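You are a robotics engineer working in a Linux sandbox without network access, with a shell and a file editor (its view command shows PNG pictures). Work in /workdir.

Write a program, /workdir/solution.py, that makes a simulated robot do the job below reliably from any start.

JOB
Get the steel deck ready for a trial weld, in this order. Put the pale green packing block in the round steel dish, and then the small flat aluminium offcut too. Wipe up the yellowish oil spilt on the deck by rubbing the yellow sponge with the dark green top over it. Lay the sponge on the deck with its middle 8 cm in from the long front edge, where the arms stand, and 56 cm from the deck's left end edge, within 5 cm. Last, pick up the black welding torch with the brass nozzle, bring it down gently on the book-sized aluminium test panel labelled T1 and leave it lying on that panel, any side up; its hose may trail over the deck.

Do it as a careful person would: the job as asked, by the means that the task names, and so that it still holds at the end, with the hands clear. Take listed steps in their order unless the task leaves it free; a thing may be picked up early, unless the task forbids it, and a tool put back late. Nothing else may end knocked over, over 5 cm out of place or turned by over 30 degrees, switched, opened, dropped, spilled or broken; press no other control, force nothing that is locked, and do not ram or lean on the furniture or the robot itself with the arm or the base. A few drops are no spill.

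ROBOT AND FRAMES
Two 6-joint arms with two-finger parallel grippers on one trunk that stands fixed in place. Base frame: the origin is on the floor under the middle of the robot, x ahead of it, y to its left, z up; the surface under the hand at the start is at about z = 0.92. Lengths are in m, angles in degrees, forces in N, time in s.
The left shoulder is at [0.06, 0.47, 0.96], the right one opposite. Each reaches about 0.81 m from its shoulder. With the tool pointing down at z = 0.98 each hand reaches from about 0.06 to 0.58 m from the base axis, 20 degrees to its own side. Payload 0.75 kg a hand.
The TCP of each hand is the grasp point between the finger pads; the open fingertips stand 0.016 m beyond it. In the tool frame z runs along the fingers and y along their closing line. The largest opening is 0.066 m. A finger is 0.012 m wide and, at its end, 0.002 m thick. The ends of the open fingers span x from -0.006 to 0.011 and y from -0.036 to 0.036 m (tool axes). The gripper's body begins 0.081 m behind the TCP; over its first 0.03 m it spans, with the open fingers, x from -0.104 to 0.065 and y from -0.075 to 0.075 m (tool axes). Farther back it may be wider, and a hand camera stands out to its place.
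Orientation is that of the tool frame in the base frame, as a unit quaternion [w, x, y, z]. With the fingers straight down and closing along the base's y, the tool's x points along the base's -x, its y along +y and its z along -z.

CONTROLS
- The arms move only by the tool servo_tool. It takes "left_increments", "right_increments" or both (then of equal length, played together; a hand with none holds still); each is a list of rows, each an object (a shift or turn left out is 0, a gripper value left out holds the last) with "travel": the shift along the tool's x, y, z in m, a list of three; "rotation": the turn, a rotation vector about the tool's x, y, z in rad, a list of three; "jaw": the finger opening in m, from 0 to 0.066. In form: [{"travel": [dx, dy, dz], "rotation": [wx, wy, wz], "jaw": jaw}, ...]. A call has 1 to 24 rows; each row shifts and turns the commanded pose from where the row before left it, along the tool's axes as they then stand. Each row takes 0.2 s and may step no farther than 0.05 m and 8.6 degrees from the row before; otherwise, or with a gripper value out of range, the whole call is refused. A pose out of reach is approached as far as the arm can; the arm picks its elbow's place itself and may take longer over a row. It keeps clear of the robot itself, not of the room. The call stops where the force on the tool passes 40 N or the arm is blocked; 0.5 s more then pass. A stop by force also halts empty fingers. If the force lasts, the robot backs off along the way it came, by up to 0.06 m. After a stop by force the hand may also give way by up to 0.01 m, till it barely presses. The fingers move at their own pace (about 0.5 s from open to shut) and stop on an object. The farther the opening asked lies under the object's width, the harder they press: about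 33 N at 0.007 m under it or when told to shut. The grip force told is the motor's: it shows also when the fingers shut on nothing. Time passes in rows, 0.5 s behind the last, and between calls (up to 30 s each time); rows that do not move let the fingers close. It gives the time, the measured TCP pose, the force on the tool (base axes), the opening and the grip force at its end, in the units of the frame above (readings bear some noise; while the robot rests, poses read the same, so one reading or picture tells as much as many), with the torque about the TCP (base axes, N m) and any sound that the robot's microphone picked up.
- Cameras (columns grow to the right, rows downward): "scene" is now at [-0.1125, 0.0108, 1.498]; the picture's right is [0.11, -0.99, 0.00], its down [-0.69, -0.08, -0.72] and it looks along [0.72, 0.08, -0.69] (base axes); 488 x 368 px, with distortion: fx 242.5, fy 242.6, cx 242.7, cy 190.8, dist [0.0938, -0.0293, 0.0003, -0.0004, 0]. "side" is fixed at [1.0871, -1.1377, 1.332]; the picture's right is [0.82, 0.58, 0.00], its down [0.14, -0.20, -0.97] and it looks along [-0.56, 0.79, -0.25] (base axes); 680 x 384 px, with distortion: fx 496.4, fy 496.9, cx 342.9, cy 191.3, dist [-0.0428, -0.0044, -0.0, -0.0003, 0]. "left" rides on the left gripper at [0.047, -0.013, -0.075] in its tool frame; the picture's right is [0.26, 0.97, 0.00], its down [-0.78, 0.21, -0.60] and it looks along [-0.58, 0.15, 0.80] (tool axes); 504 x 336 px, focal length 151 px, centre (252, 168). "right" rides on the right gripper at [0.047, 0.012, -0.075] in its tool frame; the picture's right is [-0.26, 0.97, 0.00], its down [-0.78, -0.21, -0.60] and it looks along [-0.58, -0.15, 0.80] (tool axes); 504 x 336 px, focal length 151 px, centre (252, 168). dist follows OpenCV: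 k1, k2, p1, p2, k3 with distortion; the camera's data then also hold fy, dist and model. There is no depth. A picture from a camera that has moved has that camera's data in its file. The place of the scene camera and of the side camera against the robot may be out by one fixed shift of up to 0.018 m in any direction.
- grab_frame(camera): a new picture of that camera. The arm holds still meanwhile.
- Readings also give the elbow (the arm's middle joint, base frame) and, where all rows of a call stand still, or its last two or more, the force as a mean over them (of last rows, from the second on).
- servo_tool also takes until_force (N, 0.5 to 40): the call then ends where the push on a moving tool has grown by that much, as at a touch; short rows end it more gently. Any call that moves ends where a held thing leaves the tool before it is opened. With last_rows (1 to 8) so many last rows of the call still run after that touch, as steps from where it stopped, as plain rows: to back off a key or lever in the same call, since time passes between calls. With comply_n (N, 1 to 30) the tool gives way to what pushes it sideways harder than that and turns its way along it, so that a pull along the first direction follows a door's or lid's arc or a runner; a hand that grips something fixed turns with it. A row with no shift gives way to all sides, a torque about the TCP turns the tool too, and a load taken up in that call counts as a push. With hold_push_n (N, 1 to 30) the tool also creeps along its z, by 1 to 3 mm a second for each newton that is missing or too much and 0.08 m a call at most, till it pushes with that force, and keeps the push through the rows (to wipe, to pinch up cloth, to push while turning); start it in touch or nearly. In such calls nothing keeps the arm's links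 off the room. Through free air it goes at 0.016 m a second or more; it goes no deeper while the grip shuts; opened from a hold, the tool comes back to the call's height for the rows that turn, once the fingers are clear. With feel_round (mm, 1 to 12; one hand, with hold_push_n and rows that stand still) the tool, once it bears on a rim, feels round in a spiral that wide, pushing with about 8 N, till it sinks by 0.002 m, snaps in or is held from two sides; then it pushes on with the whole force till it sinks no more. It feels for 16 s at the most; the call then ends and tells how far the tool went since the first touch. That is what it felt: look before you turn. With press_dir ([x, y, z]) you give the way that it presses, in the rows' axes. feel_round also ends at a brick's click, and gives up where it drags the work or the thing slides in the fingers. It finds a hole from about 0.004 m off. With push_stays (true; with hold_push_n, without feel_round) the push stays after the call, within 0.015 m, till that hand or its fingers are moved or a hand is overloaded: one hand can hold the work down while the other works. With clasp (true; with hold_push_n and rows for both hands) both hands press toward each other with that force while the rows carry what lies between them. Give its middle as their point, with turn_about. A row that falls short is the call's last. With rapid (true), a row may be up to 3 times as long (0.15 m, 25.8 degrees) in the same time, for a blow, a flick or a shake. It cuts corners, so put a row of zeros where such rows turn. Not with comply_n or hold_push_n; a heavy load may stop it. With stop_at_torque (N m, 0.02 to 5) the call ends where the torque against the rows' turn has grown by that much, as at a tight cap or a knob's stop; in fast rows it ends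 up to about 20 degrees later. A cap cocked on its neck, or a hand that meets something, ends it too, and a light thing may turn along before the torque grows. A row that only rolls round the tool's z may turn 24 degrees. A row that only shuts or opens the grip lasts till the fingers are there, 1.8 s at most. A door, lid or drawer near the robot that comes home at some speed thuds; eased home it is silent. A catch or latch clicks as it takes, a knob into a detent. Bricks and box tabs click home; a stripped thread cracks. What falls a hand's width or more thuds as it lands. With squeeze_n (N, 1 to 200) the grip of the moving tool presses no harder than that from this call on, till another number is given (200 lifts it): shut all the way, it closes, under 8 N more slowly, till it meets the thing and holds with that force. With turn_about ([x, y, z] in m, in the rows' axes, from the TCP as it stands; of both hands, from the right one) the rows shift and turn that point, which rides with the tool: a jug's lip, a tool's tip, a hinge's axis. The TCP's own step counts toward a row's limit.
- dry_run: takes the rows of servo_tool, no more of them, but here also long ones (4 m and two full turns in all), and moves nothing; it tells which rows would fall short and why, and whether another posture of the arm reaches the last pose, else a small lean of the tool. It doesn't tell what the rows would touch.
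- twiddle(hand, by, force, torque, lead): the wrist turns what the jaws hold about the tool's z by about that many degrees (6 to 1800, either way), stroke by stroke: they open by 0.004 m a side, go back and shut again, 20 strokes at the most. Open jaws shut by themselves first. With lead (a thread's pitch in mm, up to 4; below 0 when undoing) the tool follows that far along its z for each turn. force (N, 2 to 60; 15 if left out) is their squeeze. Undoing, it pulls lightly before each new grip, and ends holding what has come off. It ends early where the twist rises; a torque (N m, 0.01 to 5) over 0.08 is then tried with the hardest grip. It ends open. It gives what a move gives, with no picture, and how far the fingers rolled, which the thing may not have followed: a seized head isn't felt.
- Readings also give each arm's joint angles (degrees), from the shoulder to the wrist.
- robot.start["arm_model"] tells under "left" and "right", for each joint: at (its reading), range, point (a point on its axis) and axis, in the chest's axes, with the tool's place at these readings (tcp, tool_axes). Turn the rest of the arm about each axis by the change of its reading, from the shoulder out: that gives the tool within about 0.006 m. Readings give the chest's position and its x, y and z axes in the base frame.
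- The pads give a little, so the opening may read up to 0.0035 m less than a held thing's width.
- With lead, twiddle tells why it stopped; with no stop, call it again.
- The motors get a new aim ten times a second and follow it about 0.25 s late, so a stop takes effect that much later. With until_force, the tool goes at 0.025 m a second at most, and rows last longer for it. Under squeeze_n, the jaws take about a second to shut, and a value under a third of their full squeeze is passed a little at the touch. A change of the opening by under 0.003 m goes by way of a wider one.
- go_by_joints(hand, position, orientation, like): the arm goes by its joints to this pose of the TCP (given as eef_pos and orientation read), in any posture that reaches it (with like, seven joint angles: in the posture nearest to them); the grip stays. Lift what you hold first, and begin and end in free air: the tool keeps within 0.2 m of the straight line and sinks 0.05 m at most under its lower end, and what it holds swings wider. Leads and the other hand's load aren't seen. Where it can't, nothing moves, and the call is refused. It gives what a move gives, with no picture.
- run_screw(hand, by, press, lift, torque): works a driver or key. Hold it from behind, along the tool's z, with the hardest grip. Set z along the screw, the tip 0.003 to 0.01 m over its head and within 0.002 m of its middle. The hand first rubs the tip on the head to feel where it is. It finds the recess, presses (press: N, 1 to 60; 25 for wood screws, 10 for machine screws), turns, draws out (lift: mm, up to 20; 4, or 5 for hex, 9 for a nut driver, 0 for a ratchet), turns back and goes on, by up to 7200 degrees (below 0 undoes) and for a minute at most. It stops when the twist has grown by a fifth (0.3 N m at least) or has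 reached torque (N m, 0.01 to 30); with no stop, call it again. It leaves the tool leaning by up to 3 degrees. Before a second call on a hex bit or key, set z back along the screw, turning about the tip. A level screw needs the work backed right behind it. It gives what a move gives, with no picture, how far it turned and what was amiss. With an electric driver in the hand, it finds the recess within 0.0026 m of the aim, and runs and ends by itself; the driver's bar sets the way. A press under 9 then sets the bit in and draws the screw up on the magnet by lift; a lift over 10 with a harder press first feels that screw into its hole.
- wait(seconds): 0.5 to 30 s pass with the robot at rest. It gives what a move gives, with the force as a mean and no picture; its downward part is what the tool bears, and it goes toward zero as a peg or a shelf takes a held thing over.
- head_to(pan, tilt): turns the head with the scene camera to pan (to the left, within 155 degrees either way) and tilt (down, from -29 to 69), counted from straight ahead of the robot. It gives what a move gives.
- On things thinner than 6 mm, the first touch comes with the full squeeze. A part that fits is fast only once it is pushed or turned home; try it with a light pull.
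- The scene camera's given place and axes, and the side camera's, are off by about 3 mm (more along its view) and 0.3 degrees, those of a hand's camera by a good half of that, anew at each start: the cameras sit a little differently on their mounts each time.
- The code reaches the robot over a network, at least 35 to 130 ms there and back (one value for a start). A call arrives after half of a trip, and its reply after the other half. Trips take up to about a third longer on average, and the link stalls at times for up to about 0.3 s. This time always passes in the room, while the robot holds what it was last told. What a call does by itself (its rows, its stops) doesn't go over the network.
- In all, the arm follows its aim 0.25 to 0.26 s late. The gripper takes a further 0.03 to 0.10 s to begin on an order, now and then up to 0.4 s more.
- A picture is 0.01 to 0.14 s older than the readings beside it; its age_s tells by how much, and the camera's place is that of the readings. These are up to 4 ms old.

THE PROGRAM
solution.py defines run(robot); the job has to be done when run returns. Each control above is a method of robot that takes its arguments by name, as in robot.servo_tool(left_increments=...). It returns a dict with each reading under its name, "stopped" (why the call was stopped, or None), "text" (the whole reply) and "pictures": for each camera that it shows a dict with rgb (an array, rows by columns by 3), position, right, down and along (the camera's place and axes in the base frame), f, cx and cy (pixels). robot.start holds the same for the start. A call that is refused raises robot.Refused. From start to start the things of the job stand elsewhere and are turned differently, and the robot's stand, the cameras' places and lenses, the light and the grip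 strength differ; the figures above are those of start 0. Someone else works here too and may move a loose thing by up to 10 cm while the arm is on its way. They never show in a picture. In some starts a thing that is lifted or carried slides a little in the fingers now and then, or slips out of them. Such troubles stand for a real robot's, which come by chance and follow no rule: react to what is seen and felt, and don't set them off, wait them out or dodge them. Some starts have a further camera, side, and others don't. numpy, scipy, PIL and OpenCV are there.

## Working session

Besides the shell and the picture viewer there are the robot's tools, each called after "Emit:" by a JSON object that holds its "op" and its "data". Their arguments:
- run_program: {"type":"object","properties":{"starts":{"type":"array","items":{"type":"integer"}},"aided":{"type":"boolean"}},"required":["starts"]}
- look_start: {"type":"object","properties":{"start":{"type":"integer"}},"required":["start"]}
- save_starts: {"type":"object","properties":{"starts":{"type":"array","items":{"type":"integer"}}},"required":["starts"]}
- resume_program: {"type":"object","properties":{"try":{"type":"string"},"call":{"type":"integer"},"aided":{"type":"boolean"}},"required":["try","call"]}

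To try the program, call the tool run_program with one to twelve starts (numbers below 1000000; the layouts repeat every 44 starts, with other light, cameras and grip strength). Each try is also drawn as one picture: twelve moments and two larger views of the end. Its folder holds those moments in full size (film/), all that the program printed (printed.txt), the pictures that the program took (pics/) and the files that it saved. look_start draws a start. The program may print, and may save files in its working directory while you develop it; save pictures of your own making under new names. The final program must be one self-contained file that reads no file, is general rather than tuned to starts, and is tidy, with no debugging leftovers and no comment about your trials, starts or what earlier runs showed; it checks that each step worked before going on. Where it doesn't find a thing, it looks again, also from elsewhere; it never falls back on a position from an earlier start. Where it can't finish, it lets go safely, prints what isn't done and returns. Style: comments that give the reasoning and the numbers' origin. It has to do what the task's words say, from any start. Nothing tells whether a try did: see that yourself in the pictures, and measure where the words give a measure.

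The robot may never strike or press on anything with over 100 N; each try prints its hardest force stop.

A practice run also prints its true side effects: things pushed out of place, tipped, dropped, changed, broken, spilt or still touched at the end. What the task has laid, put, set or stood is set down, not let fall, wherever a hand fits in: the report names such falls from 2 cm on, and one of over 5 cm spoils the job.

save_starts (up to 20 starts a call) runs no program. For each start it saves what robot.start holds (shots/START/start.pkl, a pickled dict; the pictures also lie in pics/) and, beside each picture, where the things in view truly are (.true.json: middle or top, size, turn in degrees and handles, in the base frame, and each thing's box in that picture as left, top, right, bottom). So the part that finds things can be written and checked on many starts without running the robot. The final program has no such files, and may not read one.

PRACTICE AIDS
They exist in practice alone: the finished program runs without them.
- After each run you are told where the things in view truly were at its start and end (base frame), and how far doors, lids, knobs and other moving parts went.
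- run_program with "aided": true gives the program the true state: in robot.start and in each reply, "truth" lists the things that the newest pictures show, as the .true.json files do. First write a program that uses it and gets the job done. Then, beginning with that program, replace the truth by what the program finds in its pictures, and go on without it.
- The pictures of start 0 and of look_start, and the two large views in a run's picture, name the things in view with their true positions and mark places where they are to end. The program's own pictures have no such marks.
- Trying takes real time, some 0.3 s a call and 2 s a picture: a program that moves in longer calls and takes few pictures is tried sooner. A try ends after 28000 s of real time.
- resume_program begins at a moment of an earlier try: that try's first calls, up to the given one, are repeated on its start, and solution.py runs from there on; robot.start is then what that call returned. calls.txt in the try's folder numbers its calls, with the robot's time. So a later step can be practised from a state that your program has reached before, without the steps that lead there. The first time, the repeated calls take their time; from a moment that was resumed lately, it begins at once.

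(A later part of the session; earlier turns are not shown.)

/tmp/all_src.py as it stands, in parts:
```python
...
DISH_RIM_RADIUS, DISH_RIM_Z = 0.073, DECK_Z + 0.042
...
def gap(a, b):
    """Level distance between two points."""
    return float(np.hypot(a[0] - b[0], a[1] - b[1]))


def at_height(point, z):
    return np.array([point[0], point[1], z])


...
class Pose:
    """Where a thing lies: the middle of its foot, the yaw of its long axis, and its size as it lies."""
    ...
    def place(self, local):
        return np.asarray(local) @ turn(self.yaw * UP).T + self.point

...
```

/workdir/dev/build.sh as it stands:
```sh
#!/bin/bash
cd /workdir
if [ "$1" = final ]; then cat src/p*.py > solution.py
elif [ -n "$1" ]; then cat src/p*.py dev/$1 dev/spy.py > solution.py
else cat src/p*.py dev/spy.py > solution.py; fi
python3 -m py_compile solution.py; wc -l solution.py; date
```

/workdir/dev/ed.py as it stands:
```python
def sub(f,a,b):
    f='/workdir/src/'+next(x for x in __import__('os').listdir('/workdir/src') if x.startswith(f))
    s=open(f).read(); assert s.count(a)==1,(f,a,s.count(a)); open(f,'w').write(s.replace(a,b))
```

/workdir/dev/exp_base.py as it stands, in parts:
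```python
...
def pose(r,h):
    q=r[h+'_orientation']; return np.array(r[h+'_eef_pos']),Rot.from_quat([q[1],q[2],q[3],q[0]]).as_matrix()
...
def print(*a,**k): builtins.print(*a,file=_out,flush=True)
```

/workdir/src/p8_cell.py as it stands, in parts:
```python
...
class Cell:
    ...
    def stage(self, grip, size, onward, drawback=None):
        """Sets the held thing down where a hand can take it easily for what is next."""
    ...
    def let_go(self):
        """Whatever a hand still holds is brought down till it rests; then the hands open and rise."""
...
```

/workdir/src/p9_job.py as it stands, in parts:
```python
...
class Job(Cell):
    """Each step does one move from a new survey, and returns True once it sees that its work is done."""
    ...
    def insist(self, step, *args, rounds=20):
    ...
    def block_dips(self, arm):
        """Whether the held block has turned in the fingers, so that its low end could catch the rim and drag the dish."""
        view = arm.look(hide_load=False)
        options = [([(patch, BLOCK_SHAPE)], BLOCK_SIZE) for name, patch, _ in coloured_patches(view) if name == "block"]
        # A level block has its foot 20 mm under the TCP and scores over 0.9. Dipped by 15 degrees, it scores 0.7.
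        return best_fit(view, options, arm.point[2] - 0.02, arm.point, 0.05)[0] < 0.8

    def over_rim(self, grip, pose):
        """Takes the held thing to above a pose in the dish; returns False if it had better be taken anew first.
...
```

```bash
cd /workdir; cut -c1-170 runs/046_start2493/out.txt | sed -n '36,200p'
```

```text
  #22 113.1 l1  [0.2697, 0.0143, 0.938] d[0, 1, -3] t[0.4, 0.2] F[0, -1, 8] e74 j2,74 w=0.058 g=0.1 
  #23 115.6 l1 {'squeeze_n': 8} [0.2665, 0.0134, 0.9375] d[-3, 0, -3] t[0.3, 0.6] F[0, -4, 8] e74 j2,74 w=0.0384 g=7.2 
  #24 116.4 l1  [0.2664, 0.0134, 0.9375] d[-3, 0, -3] t[0.3, 0.6] F[1, -4, 8] e74 j2,74 w=0.0384 g=7.2 
< take (G(block left p5 r0 o0),4.956)
> over_rim G(block left p5 r0 o0) P(0.343,0.182,0.934,-40)
> carry G(block left p5 r0 o0) P(0.266,0.013,0.962,-40) 0.018
  #25 118.5 l7  [0.2673, 0.0151, 0.9829] d[-3, 1, -21] t[2.1, 1.2] F[-3, 6, -9] e65 j2,85 w=0.0359 g=7.1 
  #26 119.5 l2  [0.2688, 0.0145, 1.0039] d[-1, 1, -18] t[2.1, 0.9] F[-5, 10, -9] e61 j2,89 w=0.0357 g=6.9 
  #27 121.7 l7  [0.2673, 0.0121, 0.9945] d[1, -1, -14] t[1.1, 1.2] F[4, -10, 5] e63 j-2,86 w=0.0251 g=0.1 stopped in row 7 (left hand): the held thing left the tool; the 
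<! carry the left hand lost its grip
<! over_rim the left hand lost its grip
<! put_in_dish the left hand lost its grip
> let_go
  #28 122.9 l1 {'squeeze_n': 200} [0.2669, 0.0126, 0.9937] d[0, 1, -1] t[0.1, 0.3] F[3, -9, 5] e63 j-1,86 w=0.066 g=0.1 
  #29 124.6 l5  [0.2607, 0.0282, 1.0248] d[1, 0, -14] t[1.6, 0.8] F[0, 0, -7] e61 j-1,92 w=0.066 g=0.1 
  #30 125.6 l2  [0.2582, 0.0336, 1.0388] d[1, -1, -14] t[1.5, 0.9] F[2, -3, -5] e61 j-1,94 w=0.066 g=0.1 
  #31 126.6 l1  [0.2582, 0.0339, 1.0422] d[1, -1, -11] t[1.3, 0.8] F[-1, 3, -9] e60 j-1,95 w=0.0398 g=0.1 
  #32 127.6 l2  [0.2565, 0.0364, 1.0803] d[0, 1, -3] t[0.4, 0.3] F[-6, 12, -10] e53 j-1,101 w=0.066 g=0.1 
> put_in_dish block
> survey panel dish
  #33 130.6 l12  [0.2751, 0.4715, 1.1432] d[5, 2, -7] t[-1.3, 1.0] F[0, 0, -7] e98 j1,108 w=0.066 g=0.0 
  #34 131.5 l0 {'position': [0.27, 0.47, 1.15]} [0.2734, 0.4708, 1.1435] d[3, 1, -6] t[-0.5, 1.4] F[5, 1, -2] e98 j0,108 w=0.066 g=0.0 
  #36 PIC 4 scene survey:panel
      oil [(567, [0.432, -0.047])]
   known panelP(0.333,-0.278,0.920,-60 w150) dishP(0.331,0.175,0.920,0) spongeP(0.568,0.089,0.920,-36 w60) torchP(0.710,-0.403,0.920,-45 w36) nozzleP(0.550,-0.293,0.920,0
> take block .
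  #37 139.5 l11  [0.2476, 0.0739, 1.0443] d[2, 5, -6] t[0.7, 0.5] F[-7, 16, -8] e71 j0,93 w=0.066 g=0.0 
  #38 140.5 l2  [0.247, 0.0712, 1.01] d[2, 2, -1] t[0.5, 0.3] F[2, -3, 6] e77 j0,87 w=0.066 g=0.0 
> sight left block
  #39 PIC 5 left sight:block
      find_block 0.93 P(0.241,0.057,0.920,134 w40) [-4.1 -1. ] 1.1
      find_block 0.74 P(0.220,0.081,0.942,44 w40) [2.2 1. ] -3.5
      find_block 0.78 P(0.239,0.054,0.934,134 w40) [-6.2 -0.3] 13.7
< sight P(0.241,0.057,0.920,134 w40)
> grasp left G(block left p0 r0 o0) P(0.241,0.057,0.920,-46 w40)
  #40 142.4 l2  [0.2426, 0.0591, 0.9843] d[2, 2, -2] t[0.2, 0.3] F[2, -3, 6] e79 j0,83 w=0.066 g=0.0 
  #41 143.2 l1  [0.2406, 0.0581, 0.9823] d[2, 3, -4] t[0.5, 0.4] F[-1, 7, 1] e79 j0,83 w=0.066 g=0.0 
> sight left block
  #42 PIC 6 left sight:block
      find_block 0.94 P(0.245,0.063,0.920,134 w40) [-1.2 -3. ] 2.7
      find_block 0.58 P(0.221,0.072,0.942,-138 w40) [ 2.3 -0.8] 18.7
      find_block 0.77 P(0.246,0.064,0.934,134 w40) [-0.8 -4.2] 16.1
< sight P(0.245,0.063,0.920,134 w40)
  #43 145.3 l3  [0.244, 0.0627, 0.9624] d[-1, 0, -2] t[0.5, 0.4] F[2, -4, 6] e82 j0,79 w=0.058 g=0.0 
  #44 146.2 l1  [0.2452, 0.0622, 0.9505] d[0, -1, -2] t[0.3, 0.2] F[1, -2, 6] e84 j0,77 w=0.058 g=0.0 
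  #45 147.0 l1  [0.2448, 0.063, 0.9461] d[0, 0, -1] t[0.3, 0.2] F[1, -3, 5] e85 j0,76 w=0.058 g=0.1 
  #46 147.8 l1  [0.2447, 0.0629, 0.9416] d[0, 0, -2] t[0.3, 0.2] F[0, -2, 6] e85 j0,75 w=0.058 g=0.1 
  #47 148.6 l1  [0.2449, 0.0629, 0.9379] d[0, 0, -2] t[0.2, 0.3] F[1, -2, 6] e86 j0,74 w=0.058 g=0.0 
  #48 149.4 l1  [0.2448, 0.0626, 0.937] d[0, 0, 1] t[0.2, 0.3] F[3, -7, 16] e86 j0,74 w=0.0573 g=0.1 
  #49 150.2 l1  [0.2448, 0.0628, 0.9371] d[0, 0, -2] t[0.2, 0.3] F[0, -2, 5] e86 j0,74 w=0.0575 g=0.1 
  #50 152.4 l1 {'squeeze_n': 8} [0.2426, 0.0615, 0.9369] d[-3, -2, -3] t[0.1, 0.3] F[1, -6, 6] e86 j0,74 w=0.0389 g=5.8 
  #51 153.3 l1  [0.2426, 0.0615, 0.9369] d[-3, -2, -3] t[0.1, 0.3] F[1, -6, 6] e86 j0,74 w=0.0386 g=6.2 
< take (G(block left p0 r0 o0),4.818)
> over_rim G(block left p0 r0 o0) P(0.341,0.187,0.934,-40)
> carry G(block left p0 r0 o0) P(0.243,0.061,0.962,-40) 0.018
  #52 155.3 l7  [0.2445, 0.0647, 0.9788] d[-1, 2, -24] t[2.9, 1.1] F[-1, 0, -9] e78 j-0,85 w=0.0384 g=5.9 
  #53 156.5 l3  [0.2449, 0.0637, 1.0006] d[0, 1, -23] t[2.9, 1.1] F[0, 1, -9] e74 j-0,89 w=0.0384 g=5.7 
  #54 157.5 l2  [0.2446, 0.0612, 0.992] d[2, 0, -16] t[1.9, 1.0] F[7, -15, 3] e76 j0,86 w=0.0384 g=5.7 
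  #55 158.6 l2  [0.2589, 0.0833, 0.9935] d[0, -2, -18] t[2.1, 1.2] F[9, -18, 3] e80 j0,86 w=0.0384 g=5.3 
  #56 159.5 l4  [0.2605, 0.0878, 0.9966] d[-32, -39, -17] t[2.0, 1.1] F[-7, 14, -6] e80 j0,86 w=0.0283 g=0.2 stopped in row 2 (left hand): the held thing left the tool; t
<! over_rim the left hand lost its grip
<! put_in_dish the left hand lost its grip
> let_go
  #57 160.5 l1 {'squeeze_n': 200} [0.2607, 0.0872, 0.9968] d[0, -1, 0] t[0.0, 0.0] F[-4, 8, -1] e80 j0,86 w=0.066 g=0.0 
  #58 162.1 l5  [0.2602, 0.0862, 1.0364] d[0, -2, -4] t[0.3, 0.1] F[-5, 12, -8] e73 j0,94 w=0.066 g=0.1 
  #59 163.1 l1  [0.2602, 0.0864, 1.0386] d[0, -1, -2] t[0.4, 0.2] F[-7, 14, -9] e72 j0,94 w=0.04 g=0.1 
  #60 164.2 l2  [0.2602, 0.0852, 1.072] d[-1, -1, 2] t[-0.3, -0.0] F[-8, 16, -10] e65 j0,100 w=0.066 g=0.0 
> put_in_dish block
> survey panel dish
  #61 166.8 l10  [0.2687, 0.4676, 1.1441] d[-1, -2, -6] t[-0.9, 1.0] F[1, 0, -8] e98 j1,108 w=0.066 g=0.1 
  #62 167.7 l0 {'position': [0.27, 0.47, 1.15]} [0.269, 0.4701, 1.146] d[-1, 0, -4] t[-0.1, 0.8] F[-6, 1, -9] e98 j0,108 w=0.066 g=0.2 
  #64 PIC 7 scene survey:panel
      oil [(566, [0.429, -0.053])]
   known panelP(0.330,-0.284,0.920,-60 w150) dishP(0.331,0.169,0.920,0) spongeP(0.565,0.083,0.920,-36 w60) torchP(0.708,-0.409,0.920,-45 w36) nozzleP(0.548,-0.299,0.920,-
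> drag_free block
  #65 174.5 l10  [0.2429, 0.1029, 1.0443] d[0, 4, -6] t[0.8, 0.4] F[-7, 14, -7] e80 j0,91 w=0.066 g=0.0 
  #66 175.5 l2  [0.2436, 0.1004, 1.0128] d[0, 2, 1] t[0.3, 0.2] F[1, -1, 7] e85 j0,85 w=0.066 g=0.2 
> sight left block
  #67 PIC 8 left sight:block
      find_block 0.93 P(0.243,0.092,0.920,-31 w40) [-3.1 -2.3] 2.1
      find_block 0.73 P(0.221,0.110,0.942,62 w40) [-5.1  4.9] 2.1
      find_block 0.76 P(0.242,0.089,0.934,-31 w40) [-5.  -2.1] 15.1
< sight P(0.243,0.092,0.920,-31 w40)
  #68 177.9 l4  [0.2441, 0.0931, 0.9772] d[1, 1, 0] t[0.4, 0.2] F[3, -2, 6] e88 j0,79 w=0.0 g=19.9 
  #69 178.8 l1  [0.2432, 0.0936, 0.964] d[1, 1, -1] t[0.4, 0.2] F[2, -1, 6] e90 j0,76 w=0.0 g=20.1 
  #70 179.6 l1  [0.2433, 0.0938, 0.9605] d[1, 1, -1] t[0.4, 0.2] F[2, -2, 6] e91 j0,76 w=0.0 g=20.6 
  #71 180.4 l1  [0.2435, 0.0932, 0.9557] d[1, 1, -1] t[0.4, 0.2] F[1, -2, 6] e91 j0,75 w=0.0 g=20.8 
  #72 181.2 l1  [0.2434, 0.0934, 0.9521] d[1, 1, -1] t[0.4, 0.2] F[2, -2, 6] e92 j0,74 w=0.0 g=20.2 
  #73 182.0 l1  [0.2435, 0.0933, 0.9517] d[1, 1, 3] t[0.4, 0.1] F[5, -7, 18] e92 j0,74 w=0.0 g=20.1 
  #74 182.8 l1  [0.2435, 0.0932, 0.9518] d[1, 1, -1] t[0.4, 0.1] F[-2, 4, 5] e92 j0,74 w=0.0 g=20.6 
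  #75 183.6 l1  [0.2435, 0.0932, 0.9517] d[1, 1, 3] t[0.4, 0.1] F[3, -3, 14] e92 j0,74 w=0.0 g=20.3 
  #76 186.1 l9  [0.2648, 0.0507, 0.952] d[-3, 2, 3] t[0.0, 0.0] F[-9, 15, 6] e78 j0,78 w=0.0 g=20.9 
  #77 187.5 l4  [0.2658, 0.0508, 0.9702] d[-2, 2, -13] t[1.4, 0.7] F[-7, 11, -5] e74 j0,84 w=0.0 g=20.6 
  #78 188.5 l2  [0.2663, 0.0506, 0.9834] d[-1, 1, -15] t[1.7, 0.9] F[-5, 9, -5] e72 j0,87 w=0.0 g=20.3 
< put_in_dish False
> put_in_dish block
> survey panel dish
  #79 189.7 l3  [0.2666, 0.0496, 1.0362] d[-1, 0, -13] t[1.5, 0.7] F[-7, 11, -7] e61 j0,97 w=0.0 g=20.2 
  #80 192.5 l11  [0.2745, 0.4664, 1.1425] d[5, -4, -7] t[-0.1, 1.9] F[1, 0, -8] e98 j0,108 w=0.0658 g=0.0 
  #81 193.3 l0 {'position': [0.27, 0.47, 1.15]} [0.2727, 0.4693, 1.1448] d[3, -1, -5] t[-0.1, 1.4] F[8, -2, 4] e98 j0,108 w=0.0658 g=0.1 
  #83 PIC 9 scene survey:panel
      oil [(567, [0.429, -0.059])]
   known panelP(0.330,-0.290,0.920,-60 w150) dishP(0.328,0.163,0.920,0) spongeP(0.565,0.077,0.920,-36 w60) torchP(0.707,-0.416,0.920,-45 w36) nozzleP(0.548,-0.305,0.920,1
> take block .
  #84 201.5 l11  [0.263, 0.0523, 1.0453] d[-1, 3, -5] t[0.9, 0.3] F[-8, 16, -8] e62 j0,97 w=0.0658 g=0.0 
  #85 202.5 l2  [0.2653, 0.0475, 1.0099] d[0, 0, -1] t[0.5, 0.1] F[2, -3, 6] e68 j-0,90 w=0.0658 g=0.1 
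> sight left block
  #86 PIC 10 left sight:block
      find_block 0.96 P(0.265,0.056,0.920,-31 w40) [ 0.3 -2. ] 3.4
      find_block 0.78 P(0.241,0.057,0.942,-122 w40) [ 1.8 -1.4] 5.2
      find_block 0.80 P(0.242,0.056,0.934,-122 w40) [ 0.8 -1.1] 0.2
< sight P(0.265,0.056,0.920,-31 w40)
> grasp left G(block left p0 r0 o0) P(0.265,0.056,0.920,-31 w40)
  #87 204.6 l2  [0.264, 0.054, 0.9735] d[-1, -2, -13] t[1.5, 0.8] F[6, -13, 5] e75 j0,84 w=0.0658 g=0.0 
  #88 205.4 l1  [0.2644, 0.0557, 0.9714] d[-2, -1, -17] t[1.8, 0.8] F[8, -14, 1] e75 j0,84 w=0.0658 g=0.1 
  #89 206.2 l1  [0.2641, 0.0579, 0.9718] d[-2, 1, -20] t[2.3, 1.0] F[-2, 2, -6] e75 j0,85 w=0.0658 g=0.1 
  #90 207.0 l1  [0.2653, 0.0564, 0.9785] d[-2, 2, -17] t[1.9, 0.9] F[-4, 6, -7] e74 j0,86 w=0.0658 g=0.0 
> sight left block
  #91 PIC 11 left sight:block
      find_block 0.96 P(0.267,0.054,0.920,150 w40) [-0.5 -2.6] 3.3
      find_block 0.57 P(0.267,0.054,0.942,-30 w40) [-0.4 -3.4] 24.8
      find_block 0.78 P(0.267,0.054,0.934,-30 w40) [-0.5 -3.1] 17.0
< sight P(0.267,0.054,0.920,150 w40)
  #92 209.6 l4  [0.2667, 0.054, 0.9611] d[0, 0, -3] t[0.7, 0.3] F[2, -3, 5] e77 j0,81 w=0.0577 g=0.2 
  #93 210.4 l1  [0.2664, 0.0549, 0.9514] d[0, 1, -1] t[0.4, 0.2] F[2, -2, 5] e79 j0,79 w=0.0577 g=0.1 
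  #94 211.2 l1  [0.2661, 0.0551, 0.9455] d[0, 1, -1] t[0.6, 0.2] F[3, -2, 6] e80 j0,78 w=0.0577 g=0.0 
  #95 212.0 l1  [0.2663, 0.0546, 0.9414] d[0, 1, -1] t[0.4, 0.2] F[0, -2, 5] e80 j0,77 w=0.0577 g=0.0 
  #96 212.8 l1  [0.2661, 0.0551, 0.9371] d[0, 1, -2] t[0.4, 0.2] F[1, -2, 9] e81 j0,76 w=0.0575 g=0.0 
  #97 213.6 l1  [0.2661, 0.0547, 0.9369] d[0, 1, 2] t[0.4, 0.2] F[4, -8, 16] e81 j0,76 w=0.0568 g=0.0 
  #98 214.4 l1  [0.2661, 0.0547, 0.9369] d[0, 1, -2] t[0.4, 0.1] F[2, -4, 11] e81 j0,76 w=0.057 g=0.1 
  #99 216.9 l1 {'squeeze_n': 8} [0.2636, 0.0526, 0.9367] d[-3, -1, -2] t[-0.0, 0.4] F[-6, 8, 1] e81 j0,76 w=0.0389 g=6.4 
  #100 217.7 l1  [0.2636, 0.0528, 0.9367] d[-3, -1, -2] t[0.1, 0.4] F[-5, 6, 2] e81 j0,76 w=0.0389 g=6.7 
< take (G(block left p0 r0 o0),4.816)
> over_rim G(block left p0 r0 o0) P(0.338,0.175,0.934,-40)
> carry G(block left p0 r0 o0) P(0.264,0.053,0.962,-40) 0.018
  #101 220.3 l7  [0.2655, 0.0551, 0.9795] d[-1, 1, -22] t[2.5, 1.2] F[1, 0, 1] e73 j0,87 w=0.0214 g=0.0 stopped in row 7 (left hand): the held thing left the tool; the co
<! carry the left hand lost its grip
<! over_rim the left hand lost its grip
<! put_in_dish the left hand lost its grip
> let_go
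  #102 221.3 l1 {'squeeze_n': 200} [0.2655, 0.0548, 0.9796] d[0, 0, 0] t[0.0, 0.0] F[-4, 7, -2] e73 j0,87 w=0.066 g=0.0 
  #103 222.9 l5  [0.2651, 0.0551, 1.0187] d[0, 0, -5] t[0.6, 0.3] F[-7, 10, -8] e65 j0,95 w=0.066 g=0.2 
  #104 223.9 l1  [0.2655, 0.0551, 1.0191] d[0, 0, -4] t[0.5, 0.2] F[0, 0, -1] e65 j0,95 w=0.04 g=0.0 
  #105 225.2 l2  [0.2656, 0.0555, 1.0549] d[-1, 2, 2] t[-0.2, -0.3] F[-7, 15, -8] e58 j-0,101 w=0.066 g=0.1 
> put_in_dish block
> survey panel dish
  #106 228.0 l11  [0.2717, 0.4727, 1.1434] d[2, 3, -7] t[-1.3, 0.8] F[1, -1, -8] e98 j1,108 w=0.066 g=0.1 
  #107 228.9 l0 {'position': [0.27, 0.47, 1.15]} [0.2705, 0.4704, 1.1444] d[1, 0, -6] t[-0.2, 1.1] F[-2, 2, -9] e98 j0,108 w=0.066 g=0.0 
  #109 PIC 12 scene survey:panel
      oil [(567, [0.429, -0.055])]
   known panelP(0.330,-0.286,0.920,-60 w150) dishP(0.328,0.166,0.920,0) spongeP(0.565,0.081,0.920,144 w60) torchP(0.707,-0.411,0.920,-45 w36) nozzleP(0.547,-0.301,0.920,-
> take block .
  #110 237.2 l11  [0.2608, 0.0576, 1.0442] d[0, 5, -6] t[1.1, 0.4] F[-7, 16, -8] e64 j0,96 w=0.066 g=0.1 
  #111 238.2 l2  [0.262, 0.054, 1.0099] d[1, 1, -1] t[0.5, 0.2] F[1, -2, 6] e70 j0,89 w=0.066 g=0.1 
> sight left block
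  #112 PIC 13 left sight:block
      find_block 0.95 P(0.262,0.057,0.920,150 w40) [ 0.6 -2.5] 3.5
      find_block 0.75 P(0.234,0.061,0.942,60 w40) [-0.2 -0.1] -2.4
      find_block 0.80 P(0.239,0.059,0.934,-121 w40) [ 2.4 -1.5] 0.5
< sight P(0.262,0.057,0.920,150 w40)
> grasp left G(block left p0 r0 o0) P(0.262,0.057,0.920,-30 w40)
  #113 240.2 l2  [0.261, 0.0566, 0.9796] d[-1, 0, -6] t[0.8, 0.4] F[3, -7, 6] e76 j0,84 w=0.066 g=0.2 
> sight left block
  #114 PIC 14 left sight:block
      find_block 0.95 P(0.263,0.055,0.920,150 w40) [-0.5 -2.6] 3.5
```

```bash
cd /workdir; cut -c1-190 runs/046_start2493/out.txt | sed -n '212,330p' | grep -v find_block; ls runs/046_start2493/pics/*.png | xargs -n1 basename | tr '\n' ' '; grep -n "HOLDS = " -B3 -A16 src/p7_plan.py
```

```text
  #123 250.8 l1  [0.2606, 0.0533, 0.9367] d[-3, -2, -1] t[-0.2, 0.3] F[-4, 3, 5] e82 j0,75 w=0.0389 g=6.4 
< take (G(block left p0 r0 o0),4.797)
> over_rim G(block left p0 r0 o0) P(0.338,0.178,0.934,-40)
> carry G(block left p0 r0 o0) P(0.261,0.053,0.962,-40) 0.018
  #124 253.0 l7  [0.2611, 0.0555, 0.9796] d[-2, 1, -22] t[2.3, 1.4] F[-1, 1, -7] e73 j0,86 w=0.0368 g=7.6 
  #125 254.2 l3  [0.2618, 0.0549, 0.9972] d[-2, 0, -24] t[2.5, 1.4] F[-1, 1, -8] e70 j0,90 w=0.0368 g=7.6 
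  #126 255.2 l2  [0.2625, 0.0533, 0.9904] d[2, 0, -18] t[1.9, 1.0] F[7, -14, 3] e71 j0,88 w=0.0368 g=7.2 
  #127 256.3 l2  [0.2656, 0.0659, 0.9934] d[-2, -2, -20] t[2.4, 1.3] F[9, -20, 3] e74 j0,88 w=0.0361 g=5.5 
  #128 257.7 l4  [0.295, 0.108, 0.9972] d[-3, -4, -18] t[1.9, 1.5] F[9, -19, 3] e80 j0,86 w=0.0357 g=4.4 
  #129 PIC 15 left over_r:block
< over_rim False
> stage G(block left p0 r0 o0) (0.072,0.04,0.016) .
> carry G(block left p0 r0 o0) P(0.420,0.265,0.920,-30 w40)
  #130 259.4 l1  [0.2948, 0.1101, 1.0019] d[-3, -2, -23] t[2.4, 1.8] F[-2, -2, -9] e79 j0,87 w=0.0352 g=6.3 
  #131 262.1 l14  [0.3707, 0.202, 1.0037] d[-49, -63, -11] t[1.2, 1.7] F[-3, 4, -2] e85 j0,85 w=0.0225 g=0.1 stopped in row 11 (left hand): the held thing left the tool; the commanded pose i
<! carry the left hand lost its grip
<! stage the left hand lost its grip
<! put_in_dish the left hand lost its grip
> let_go
  #132 263.3 l1 {'squeeze_n': 200} [0.3703, 0.2015, 1.0037] d[0, -1, 0] t[0.1, -0.0] F[-1, 2, -1] e85 j0,85 w=0.066 g=0.1 
  #133 264.9 l5  [0.3702, 0.2016, 1.0425] d[-1, 0, -5] t[0.5, 0.6] F[-5, 6, -7] e78 j0,93 w=0.066 g=0.0 
  #134 265.9 l1  [0.3703, 0.2014, 1.0429] d[0, -1, -5] t[0.5, 0.6] F[5, -4, 0] e78 j0,93 w=0.04 g=0.1 
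  #135 266.9 l2  [0.3701, 0.2011, 1.0757] d[-2, 0, -2] t[0.3, 0.2] F[-8, 6, -8] e72 j0,99 w=0.066 g=0.1 
> put_in_dish block
> survey panel dish
  #136 269.3 l8  [0.2731, 0.472, 1.1493] d[3, 2, -1] t[-0.8, -0.2] F[10, -1, 6] e97 j1,108 w=0.066 g=0.0 
  #137 270.1 l0 {'position': [0.27, 0.47, 1.15]} [0.2715, 0.4704, 1.1489] d[2, 0, -1] t[0.0, 0.2] F[3, 2, 4] e97 j0,108 w=0.066 g=0.1 
  #139 PIC 16 scene survey:panel
      oil [(567, [0.429, -0.051])]
   known panelP(0.330,-0.283,0.920,-60 w150) dishP(0.406,0.268,0.920,0) spongeP(0.564,0.085,0.920,-36 w60) torchP(0.706,-0.408,0.920,-45 w36) nozzleP(0.548,-0.297,0.920,0 w22) blockP(0.320,0
> take block .
  #140 277.9 l9  [0.3174, 0.1659, 1.0447] d[-3, 3, -5] t[0.8, 0.8] F[-8, 11, -4] e82 j0,90 w=0.066 g=0.1 
  #141 278.9 l2  [0.3198, 0.162, 1.0102] d[0, 0, -1] t[0.0, 0.2] F[2, -1, 6] e88 j0,83 w=0.066 g=0.1 
> sight left block
  #142 PIC 17 left sight:block
< sight P(0.317,0.151,0.920,-17 w40)
  #143 282.4 l2  [0.3186, 0.1631, 1.0255] d[-1, 1, -9] t[0.8, 0.8] F[-8, 8, -6] e85 j0,87 w=0.066 g=0.0 
  #144 283.3 l1  [0.3188, 0.1628, 1.0339] d[-1, 0, -9] t[0.8, 0.8] F[-7, 8, -7] e83 j0,89 w=0.066 g=0.1 
  #145 285.1 l6  [0.2676, 0.1668, 1.0391] d[1, 0, -11] t[1.3, 1.2] F[3, -13, 3] e119 j-44,57 w=0.066 g=0.0 
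  #146 286.3 l3  [0.2664, 0.1693, 0.9913] d[0, 2, 1] t[0.3, 0.3] F[2, -2, 6] e127 j-51,49 w=0.066 g=0.0 
> sight left block
  #147 PIC 18 left sight:block
< sight P(0.327,0.166,0.920,-15 w40)
> grasp left G(block left p45 r0 o0) P(0.327,0.166,0.920,-15 w40)
  #148 288.6 l3  [0.291, 0.1752, 0.9732] d[-2, 0, 0] t[-0.1, 0.3] F[-1, -2, 7] e128 j-54,45 w=0.066 g=0.0 
  #149 289.5 l1  [0.293, 0.1755, 0.9721] d[-2, 1, -1] t[0.0, 0.3] F[-1, -1, 6] e128 j-54,44 w=0.066 g=0.0 
> sight left block
  #150 PIC 19 left sight:block
< sight P(0.328,0.165,0.920,-15 w40)
  #151 292.0 l4  [0.3243, 0.1685, 0.9602] d[-3, 4, -5] t[0.5, 0.9] F[-6, 10, 0] e125 j-55,40 w=0.058 g=0.0 
  #152 292.8 l1  [0.3271, 0.1654, 0.9611] d[-3, 4, -5] t[0.6, 0.7] F[-8, 10, 0] e124 j-55,40 w=0.058 g=0.1 
  #153 293.6 l1  [0.33, 0.1619, 0.9541] d[-1, 1, 0] t[0.2, 0.4] F[0, -3, 6] e125 j-57,39 w=0.058 g=0.1 
  #154 294.5 l1  [0.3302, 0.161, 0.948] d[0, 0, 0] t[0.1, 0.4] F[-1, -2, 6] e125 j-58,38 w=0.058 g=0.1 
  #155 295.3 l1  [0.3304, 0.161, 0.9437] d[0, 0, 0] t[0.1, 0.4] F[0, -3, 6] e125 j-59,38 w=0.058 g=0.0 
  #156 296.1 l1  [0.3302, 0.162, 0.9397] d[0, 1, 0] t[0.1, 0.4] F[0, -2, 6] e126 j-60,37 w=0.058 g=0.1 
  #157 296.9 l1  [0.3306, 0.162, 0.9359] d[0, 1, 0] t[0.2, 0.4] F[0, -2, 7] e126 j-61,37 w=0.058 g=0.2 
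  #158 297.7 l1  [0.3308, 0.1615, 0.9333] d[0, 0, 2] t[0.1, 0.2] F[0, -1, 8] e126 j-62,37 w=0.0582 g=0.2 
  #159 298.6 l1  [0.3311, 0.1614, 0.9333] d[1, 0, 6] t[-0.1, -0.3] F[-3, 1, 13] e127 j-64,37 w=0.0582 g=0.3 
  #160 299.4 l1  [0.3309, 0.1614, 0.9331] d[0, 0, 1] t[-0.1, -0.3] F[-2, 3, 7] e127 j-64,37 w=0.0582 g=0.3 
  #161 302.2 l1 {'squeeze_n': 8} [0.331, 0.1616, 0.9332] d[0, 0, 2] t[0.1, -0.2] F[-1, -1, 8] e126 j-63,37 w=0.0389 g=6.4 
  #162 303.0 l1  [0.331, 0.1616, 0.9332] d[0, 0, 2] t[0.1, -0.2] F[-2, 0, 8] e126 j-63,37 w=0.0389 g=6.5 
< take (G(block left p45 r0 o0),12.83)
> stage G(block left p-45 r0 o0) (0.16,0.04,0.072) . .
> carry G(block left p-45 r0 o0) P(0.255,0.280,0.920,-90 w40)
  #163 306.1 l10  [0.3293, 0.1622, 1.0069] d[-1, 1, -19] t[1.2, 1.3] F[0, 0, -9] e118 j-46,47 w=0.0389 g=6.9 
  #164 307.4 l3  [0.3292, 0.162, 1.0268] d[-1, 1, -19] t[1.2, 1.4] F[1, -1, -10] e115 j-44,50 w=0.0389 g=7.2 
  #165 310.8 l14  [0.255, 0.2776, 1.0334] d[0, -2, -2] t[-0.5, 0.3] F[1, -2, 4] e98 j-23,114 w=0.0389 g=6.4 
> set_down G(block left p-45 r0 o0) P(0.255,0.280,0.920,-90 w40)
  #166 312.8 l7  [0.2552, 0.2793, 0.9732] d[0, -1, -1] t[0.2, 0.1] F[1, -2, 5] e105 j-22,104 w=0.0389 g=6.4 
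  #167 313.6 l1  [0.2551, 0.2797, 0.9655] d[0, 0, -1] t[0.1, 0.1] F[1, -2, 5] e106 j-22,103 w=0.0389 g=6.5 
  #168 314.4 l1  [0.2549, 0.2794, 0.9619] d[0, -1, -1] t[0.2, 0.2] F[1, -2, 5] e106 j-22,103 w=0.0389 g=6.4 
  #169 315.3 l1  [0.2552, 0.2795, 0.958] d[0, -1, -1] t[0.2, 0.2] F[1, -3, 5] e106 j-21,102 w=0.0389 g=5.9 
  #170 316.1 l1  [0.2549, 0.2798, 0.9545] d[0, 0, 0] t[0.2, 0.2] F[1, -3, 7] e106 j-21,101 w=0.0389 g=6.5 
  #171 316.9 l1  [0.2555, 0.2795, 0.9515] d[1, -1, 1] t[0.2, 0.1] F[2, -3, 9] e107 j-21,101 w=0.0384 g=5.9 
  #172 317.7 l1  [0.2552, 0.2803, 0.948] d[0, 0, 1] t[-0.0, -0.0] F[3, -3, 9] e107 j-21,100 w=0.0382 g=5.6 
  #173 318.5 l1  [0.2557, 0.2796, 0.9445] d[1, 0, 2] t[0.0, -0.0] F[2, -4, 10] e107 j-21,99 w=0.0375 g=5.8 
  #174 319.4 l1  [0.2558, 0.2798, 0.9407] d[1, 0, 2] t[-0.1, -0.2] F[3, -4, 11] e108 j-22,99 w=0.0375 g=6.3 
  #175 320.2 l1  [0.2556, 0.28, 0.9406] d[1, 0, -2] t[0.0, -0.1] F[0, 2, 5] e108 j-21,99 w=0.0373 g=5.8 
  #176 321.4 l1 {'squeeze_n': 200} [0.2545, 0.2801, 0.9403] d[-1, 0, -3] t[0.0, 0.2] F[-1, 2, 3] e108 j-21,99 w=0.0432 g=0.0 
  #177 322.2 l1 {'squeeze_n': 200} [0.2544, 0.2802, 0.9402] d[-1, 0, -3] t[0.0, 0.2] F[1, 3, 2] e108 j-21,99 w=0.0483 g=0.1 
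  #178 323.8 l5  [0.253, 0.2811, 0.9749] d[-2, 1, -12] t[1.7, 0.8] F[-1, 1, -9] e104 j-22,106 w=0.0483 g=0.1 
  #179 324.6 l1  [0.2528, 0.2809, 0.9841] d[-2, 1, -13] t[1.8, 0.8] F[0, 0, -8] e103 j-22,108 w=0.0483 g=0.1 
  #180 325.7 l2  [0.2552, 0.2608, 1.0123] d[0, 3, -5] t[0.4, 0.4] F[-6, 13, -4] e96 j-22,113 w=0.0483 g=0.0 
< put_in_dish False
> let_go
  #181 326.7 l1 {'squeeze_n': 200} [0.2555, 0.2604, 1.0128] d[0, 2, -5] t[0.4, 0.3] F[-4, 10, -3] e96 j-22,113 w=0.066 g=0.0 
  #182 328.3 l5  [0.257, 0.2561, 1.0484] d[1, -2, -13] t[1.8, 0.8] F[-1, 0, -8] e90 j-23,120 w=0.066 g=0.1 
  #183 329.3 l1  [0.2572, 0.2565, 1.0495] d[2, -2, -11] t[1.9, 0.7] F[1, 2, -7] e90 j-23,120 w=0.04 g=0.0 
  #184 330.3 l2  [0.2568, 0.2366, 1.076] d[1, 0, -5] t[0.3, 0.4] F[-6, 14, -6] e81 j-24,125 w=0.066 g=0.1 
calls 184 pics 20 cpu 37.3933
085_scene.png 087_scene.png 091_left.png 095_left.png 120_scene.png 124_left.png 127_left.png 152_scene.png 155_left.png 173_scene.png 176_left.png 182_left.png 202_scene.png 205_left.png 207_left.png 224_left.png 235_scene.png 238_left.png 244_left.png 247_left.png 4-# fingers are told to close to, their force, how far their tips stay above the
5-# ground, the range of pitch and the most roll in degrees, and the places along it.
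6-Hold = namedtuple("Hold", "jaw shut_to squeeze tip_rise pitches roll offsets")
7:HOLDS = {
8-    # Only at their very foot do the block's sloping sides give a hold, and a hard squeeze shoots it out.
9-    "block": Hold(0.058, 0.0, 8, 0.0, (0, 45), 0, (0.0,)),
10-    # A rolled hand would pass over the 6 mm offcut with one fingertip.
11-    "offcut": Hold(0.056, 0.0, 200, 0.0, (0, 45), 5, (0.0,)),
12-    # Squashed to 0.58 the foam pushes back with 8 N. The tips must not scrape when wiping.
13-    # It is as wide as the opening: well pitched fingers slide on, while steep or rolled ones tip it over.
14-    "sponge": Hold(JAW_OPEN, 0.58, 200, 0.009, (35, 55), 5, (0.0, -0.01, -0.02, -0.028)),
15-    "nozzle": Hold(0.05, 0.0, 200, 0.0, (0, 45), 15, (0.012,)),
16-    # The trigger ends 30 mm ahead of the rings; a finger pitched further would press it.
17-    "torch": Hold(JAW_OPEN, 0.0, 200, 0.0, (0, 15), 20, (RINGS_AT[0],)),
18-    # Shut fingers that press on a thing from above.
19-    "top": Hold(0.0, 0.0, 200, 0.0, (0, 45), 0, (0.0,)),
20-}
21-
22-# The gripper's body in tool axes, from the robot's description with 5 mm to spare.
23-BODY = np.vstack([lattice(np.linspace(-0.109, 0.07, 8), np.linspace(-0.08, 0.08, 7), (-0.076,)),
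```

```bash
cd /workdir; cat > /tmp/e.py <<'EOF'
from ed import sub
sub('p9', '''    def over_rim(self, grip, pose):
        """Takes the held thing to above a pose in the dish; returns False if it had better be taken anew first.
''', '''    def over_rim(self, grip, pose, wary=False):
        """Takes the held thing to above a pose in the dish. If wary, it stops short with a block that dips, and returns False.
''')
sub('p9', '''        for short in (0.13, 0.08, 0.0):
            if not short and self.tries["level block"] < 3 and self.block_dips(arm):
                print("Trying again: the block has dipped in the fingers")
                self.tries["level block"] += 1
                return False
''', '''        for short in (0.13, 0.0):
            if wary and not short and self.block_dips(arm):
                return False
''')
sub('p9', '''            # The camera looks ahead of the fingers; from a little behind, it shows the whole dish.
            if not self.over_rim(grip, Pose(pose.place((-0.07 * np.sin(grip.pitch), 0, 0)), pose.yaw)):
                break
''', '''            # Once a low end hangs in the dish, going back would drag that farther than going on.
            wary = self.tries["level block"] < 3 and gap(arm.point, self.known["dish"].point) > DISH_RIM_RADIUS + 0.015
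            # The camera looks ahead of the fingers; from a little behind, it shows the whole dish.
            if not self.over_rim(grip, Pose(pose.place((-0.07 * np.sin(grip.pitch), 0, 0)), pose.yaw), wary):
                print("Trying again: the block has dipped in the fingers")
                self.tries["level block"] += 1
                self.stage(grip, self.held_size, onward, partial(self.past_dish, arm.point))
                return False
''')
sub('p9', '''                if not self.over_rim(grip, better):
                    break
''', '''                self.over_rim(grip, better)
''')
sub('p9', '''    def stand_on_end(self, side, onward):
''', '''    def past_dish(self, start, spots):
        """A cost that rules out the spots to which the way from here leads any nearer to the dish."""
        return 100.0 * ((spots - start) @ at_height(self.known["dish"].point - start, 0.0) > 0)

    def stand_on_end(self, side, onward):
''')
EOF
PYTHONPATH=/workdir/dev python3 /tmp/e.py; cat > dev/e19.py <<'EOF'
# practice only: the block alone, with the dip branch forced
def run(robot):
    job=Job(robot)
    real=job.block_dips
    def forced(arm):
        print('dips?',real(arm)); return True
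    job.block_dips=forced
    for _ in range(2):
        job.insist(job.put_in_dish,'block',rounds=1)
        if job.tries['level block']: break
    job.let_go()
EOF
dev/build.sh e19.py; grep -n "def easiest" -A22 src/p7_plan.py
```

```text
1973 solution.py
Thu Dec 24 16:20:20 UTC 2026
129:def easiest(grip, size, places, things):
130-    """Of some (spots, yaw, drawbacks) places, the one where a thing of this size is put most easily: (cost, pose)."""
131-    best = (np.inf, None)
132-    for spots, yaw, drawbacks in places:
133-        costs = drawbacks + grip.strain(spots, yaw, things, size)
134-        if costs.min() < best[0]:
135-            best = (costs.min(), Pose(np.atleast_2d(spots)[costs.argmin()], yaw, size))
136-    return best
137-
138-
139-def wipe_path(grip, size, oil, things):
140-    """Poses of the sponge that take it over all of the oil: (cost, poses)."""
141-    middle = (oil.min(0) + oil.max(0)) / 2
142-    best = (np.inf, None)
143-    for yaw in bearing(middle - SHOULDER[grip.side]) + np.radians(np.arange(-90, 91, 15)):
144-        frame = Pose(middle, yaw)
145-        # The sponge's ends go 18 mm past the oil, for what the cameras and the
146-        # arm are off. The strokes go sideways till its middle is at the oil's edge.
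147-        half = np.abs(frame.local(oil)).max(0)
148-        along, across = max(half[0] + 0.018 - size[0] / 2, 0.008), max(half[1], 0.025)
149-        turns = [(0, 0), (0, 1), (0, -1), (1, -1), (1, 1), (-1, 1), (-1, -1), (1, -1), (1, 1), (0, 1), (0, -1),
150-                 (-1, -1), (-1, 1), (0, 0)]
151-        shares = np.linspace(1, 0, 6)
```

Emit:
{"op": "resume_program", "data": {"try": "044_start2493", "call": 63}}

```text
start 2493: the program ran to its end; ended at 145 s after 46 calls; force stops 0; side effects: sponge was laid on the spill, not wiped over it; picture: runs/047_start2493/film.png
truly, at the start (base frame, m): packing block middle [0.283, -0.243, 0.95], turned -60.0 degrees; steel parts dish middle [0.335, 0.161, 0.941], turned -94.0 degrees; aluminium offcut middle [0.339, -0.338, 0.945], turned -60.0 degrees; sponge middle [0.561, 0.074, 0.936]; steel deck top [0.57, -0.25, 0.92], turned -90.0 degrees; welding torch middle [0.641, -0.392, 0.938], turned -90.0 degrees; aluminium test panel middle [0.331, -0.285, 0.931], turned -60.0 degrees; gas nozzle middle [0.541, -0.301, 0.93], turned -90.0 degrees; pliers middle [0.342, 0.349, 0.928], turned -90.0 degrees
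truly, at the end (base frame, m): packing block middle [0.347, -0.002, 0.928], turned -76.0 degrees; steel parts dish middle [0.335, 0.161, 0.941], turned -94.0 degrees; aluminium offcut middle [0.339, -0.338, 0.945], turned -60.0 degrees; sponge middle [0.561, 0.074, 0.936]; steel deck top [0.57, -0.25, 0.92], turned -90.0 degrees; welding torch middle [0.641, -0.392, 0.938], turned -90.0 degrees; aluminium test panel middle [0.331, -0.285, 0.931], turned -60.0 degrees; pliers middle [0.342, 0.349, 0.928], turned -90.0 degrees; gas nozzle middle [0.541, -0.301, 0.93], turned -90.0 degrees; scouring pad middle [0.66, 0.24, 0.925], turned -78.0 degrees
truly, parts that move: torch trigger slides from 0 (shut) to 5 (open) mm: -0 at the start, -0 to -0 on the way, -0 at the end
dips? True
Trying again: the block has dipped in the fingers
```

```bash
cd /workdir; cut -c1-170 runs/047_start2493/out.txt | sed -n '36,200p' | grep -v find_block
```

```text
  #22 113.1 l1  [0.2688, 0.0136, 0.9379] d[-1, 0, -3] t[0.5, 0.2] F[4, -8, 12] e73 j2,74 w=0.058 g=0.2 
  #23 115.5 l1 {'squeeze_n': 8} [0.2674, 0.0131, 0.9375] d[-2, 0, -3] t[0.4, 0.3] F[3, -8, 10] e74 j2,74 w=0.0384 g=7.1 
  #24 116.4 l1  [0.2674, 0.0131, 0.9375] d[-2, 0, -3] t[0.4, 0.3] F[3, -7, 10] e74 j2,74 w=0.0384 g=7.4 
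< take (G(block left p5 r0 o0),4.956)
> over_rim G(block left p5 r0 o0) P(0.343,0.182,0.934,-40) True
> carry G(block left p5 r0 o0) P(0.267,0.013,0.962,-40) 0.018
  #25 118.5 l7  [0.2672, 0.0145, 0.9835] d[-3, 1, -20] t[2.3, 1.2] F[-4, 6, -8] e65 j2,85 w=0.0359 g=3.5 
  #26 119.5 l2  [0.268, 0.0136, 1.0043] d[-2, 0, -17] t[2.0, 1.0] F[-5, 10, -8] e61 j2,89 w=0.0354 g=6.6 
  #27 121.5 l7  [0.2689, 0.0127, 0.995] d[1, 0, -14] t[1.5, 0.7] F[4, -7, 2] e63 j-2,87 w=0.0354 g=6.5 
  #28 123.0 l4  [0.2877, 0.0614, 0.989] d[-1, -2, -20] t[2.4, 1.1] F[10, -19, 4] e75 j-2,82 w=0.0354 g=6.1 
  #29 PIC 4 left over_r:block
< over_rim False
> stage G(block left p5 r0 o0) (0.072,0.04,0.016) . .
> carry G(block left p5 r0 o0) P(0.345,0.010,0.920,-75 w40)
  #30 124.8 l2  [0.287, 0.0639, 1.0025] d[-1, 0, -25] t[2.9, 1.4] F[0, -2, -9] e73 j-2,85 w=0.0354 g=6.6 
  #31 126.5 l5  [0.3222, 0.0429, 1.0075] d[-3, 2, -8] t[0.9, 0.5] F[-13, 16, -8] e62 j1,88 w=0.0354 g=6.9 
> set_down G(block left p5 r0 o0) P(0.345,0.010,0.920,-75 w40)
  #32 129.2 l8  [0.3423, 0.0128, 0.9462] d[-3, 3, -9] t[1.4, 0.8] F[-12, 18, -4] e57 j1,83 w=0.0338 g=5.6 
  #33 130.0 l1  [0.3447, 0.0099, 0.9469] d[-3, 2, -8] t[1.1, 0.6] F[-14, 21, -5] e56 j1,84 w=0.0338 g=5.3 
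  #34 130.8 l1  [0.3453, 0.0091, 0.9459] d[-2, 1, -5] t[1.0, 0.6] F[-5, 6, 2] e56 j1,83 w=0.0336 g=4.6 
  #35 132.1 l1  [0.3466, 0.008, 0.9444] d[-1, 0, -3] t[0.4, 0.2] F[10, -14, 14] e56 j1,82 w=0.0331 g=7.5 
  #36 132.9 l1  [0.3467, 0.0078, 0.9443] d[-1, 0, 1] t[0.3, 0.1] F[8, -13, 17] e56 j1,82 w=0.0331 g=7.6 
  #37 133.8 l1  [0.3467, 0.0077, 0.9444] d[-1, 0, -3] t[0.3, 0.1] F[-4, 6, 5] e56 j1,82 w=0.0331 g=7.5 
  #38 134.6 l1 {'squeeze_n': 200} [0.3464, 0.0077, 0.9425] d[-1, 0, -5] t[0.3, 0.3] F[2, -5, 6] e56 j2,82 w=0.0432 g=0.1 
  #39 135.4 l1 {'squeeze_n': 200} [0.3463, 0.0082, 0.9408] d[-1, 1, -6] t[0.5, 0.3] F[4, -5, 6] e57 j2,82 w=0.0483 g=0.1 
  #40 137.2 l6  [0.3364, 0.024, 0.9697] d[1, -2, -25] t[2.1, 1.3] F[13, -23, 2] e57 j2,86 w=0.0483 g=0.1 
  #41 138.4 l3  [0.3311, 0.0324, 0.9878] d[1, -2, -26] t[2.2, 1.4] F[7, -13, -1] e58 j2,88 w=0.0483 g=0.1 
  #42 139.4 l2  [0.3299, 0.0344, 1.0195] d[0, -2, -24] t[2.4, 1.5] F[-2, 4, -8] e52 j2,94 w=0.0483 g=0.1 
< put_in_dish False
> let_go
  #43 140.5 l1 {'squeeze_n': 200} [0.33, 0.0346, 1.0202] d[0, -1, -23] t[2.2, 1.4] F[1, -3, -4] e52 j2,94 w=0.066 g=0.1 
  #44 142.3 l6  [0.3173, 0.0556, 1.0641] d[2, -4, -23] t[2.1, 1.3] F[5, -10, -1] e52 j2,100 w=0.066 g=0.1 
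  #45 143.3 l1  [0.3168, 0.0568, 1.0646] d[2, -3, -22] t[2.4, 1.5] F[-2, 1, -8] e52 j1,100 w=0.04 g=0.1 
  #46 144.5 l3  [0.3146, 0.0606, 1.1091] d[-1, -1, -8] t[0.8, 0.4] F[-12, 20, -14] e42 j1,107 w=0.066 g=0.1 
calls 46 pics 5 cpu 6.5507
```

```bash
cd /workdir; cat > /tmp/e.py <<'EOF'
from ed import sub
sub('p9', '''        """Takes the held thing to above a pose in the dish. If wary, it stops short with a block that dips, and returns False.
''', '''        """Takes the held thing to above a pose in the dish. If wary, it stops short and returns False when the block dips.
''')
sub('p9', '''the spots to which the way from here leads any nearer to the dish."""''', '''the spots whose way from the start leads any nearer to the dish."""''')
EOF
PYTHONPATH=/workdir/dev python3 /tmp/e.py; dev/build.sh final; cp solution.py dev/final_v6.py; diff dev/final_v5.py solution.py; python3 -m pyflakes solution.py 2>&1 | head
```

```text
1884 solution.py
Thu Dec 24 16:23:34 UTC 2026
926c926
<     def look(self):
---
>     def look(self, hide_load=True):
934c934
<         for bulk in finger_bulks(self.jaw) + ([] if self.load is None else [self.load]):
---
>         for bulk in finger_bulks(self.jaw) + ([self.load] if hide_load and self.load is not None else []):
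1205,1208c1205,1210
<             if self.oil is None:
<                 # A spill is some 45 cm2; small patches of its colour are the fringes of other things.
<                 spills = [spots for spots in oil_spots(view, (0.5, 0.0), (0.25, 0.6), 0.06) if len(spots) > 100]
<                 self.oil = spills[0] - self.head_error if spills else None
---
>             # A spill is some 45 cm2; small patches of its colour are the fringes of other things.
>             for spots in oil_spots(view, (0.5, 0.0), (0.25, 0.6), 0.06):
>                 # It may spread, so the largest outline that is seen in its place stands.
>                 if len(spots) > 100 and (self.oil is None or len(spots) > len(self.oil)
>                                          and gap(spots.mean(0), self.oil.mean(0)) < 0.05):
>                     self.oil = spots - self.head_error
1570,1571c1572,1580
<     def over_rim(self, grip, pose):
<         """Takes the held thing to above a pose in the dish.
---
>     def block_dips(self, arm):
>         """Whether the held block has turned in the fingers, so that its low end could catch the rim and drag the dish."""
>         view = arm.look(hide_load=False)
>         options = [([(patch, BLOCK_SHAPE)], BLOCK_SIZE) for name, patch, _ in coloured_patches(view) if name == "block"]
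>         # A level block has its foot 20 mm under the TCP and scores over 0.9. Dipped by 15 degrees, it scores 0.7.
>         return best_fit(view, options, arm.point[2] - 0.02, arm.point, 0.05)[0] < 0.8
> 
>     def over_rim(self, grip, pose, wary=False):
>         """Takes the held thing to above a pose in the dish. If wary, it stops short and returns False when the block dips.
1574c1583
<         leaves room for an end that dips in the fingers, and a fall of under 50 mm should it slip.
---
>         leaves room for an end that dips a little, and a fall of under 50 mm should it slip.
1578c1587
<             return
---
>             return True
1585a1595,1596
>             if wary and not short and self.block_dips(arm):
>                 return False
1590a1602,1606
>         return True
> 
>     def past_dish(self, start, spots):
>         """A cost that rules out the spots whose way from the start leads any nearer to the dish."""
>         return 100.0 * ((spots - start) @ at_height(self.known["dish"].point - start, 0.0) > 0)
1649a1666,1667
>             # Once a low end hangs in the dish, going back would drag that farther than going on.
>             wary = self.tries["level block"] < 3 and gap(arm.point, self.known["dish"].point) > DISH_RIM_RADIUS + 0.015
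1651c1669,1673
<             self.over_rim(grip, Pose(pose.place((-0.07 * np.sin(grip.pitch), 0, 0)), pose.yaw))
---
>             if not self.over_rim(grip, Pose(pose.place((-0.07 * np.sin(grip.pitch), 0, 0)), pose.yaw), wary):
>                 print("Trying again: the block has dipped in the fingers")
>                 self.tries["level block"] += 1
>                 self.stage(grip, self.held_size, onward, partial(self.past_dish, arm.point))
>                 return False
1703c1725,1726
<             # A streak too thin for full colour still comes to a quarter of it.
---
>             # A streak too thin for full colour still comes to a quarter of it. Oil may lie well outside
>             # the outline that was seen; but there, a patch of under 1.5 cm2 is some other thing's fringe.
1705c1728
<                       if np.linalg.norm(spill - spots.mean(0), axis=1).min() < 0.02]
---
>                       if np.linalg.norm(spill - spots.mean(0), axis=1).min() < (0.02 if len(spots) < 25 else 0.05)]
python3.13: No module named pyflakes
```

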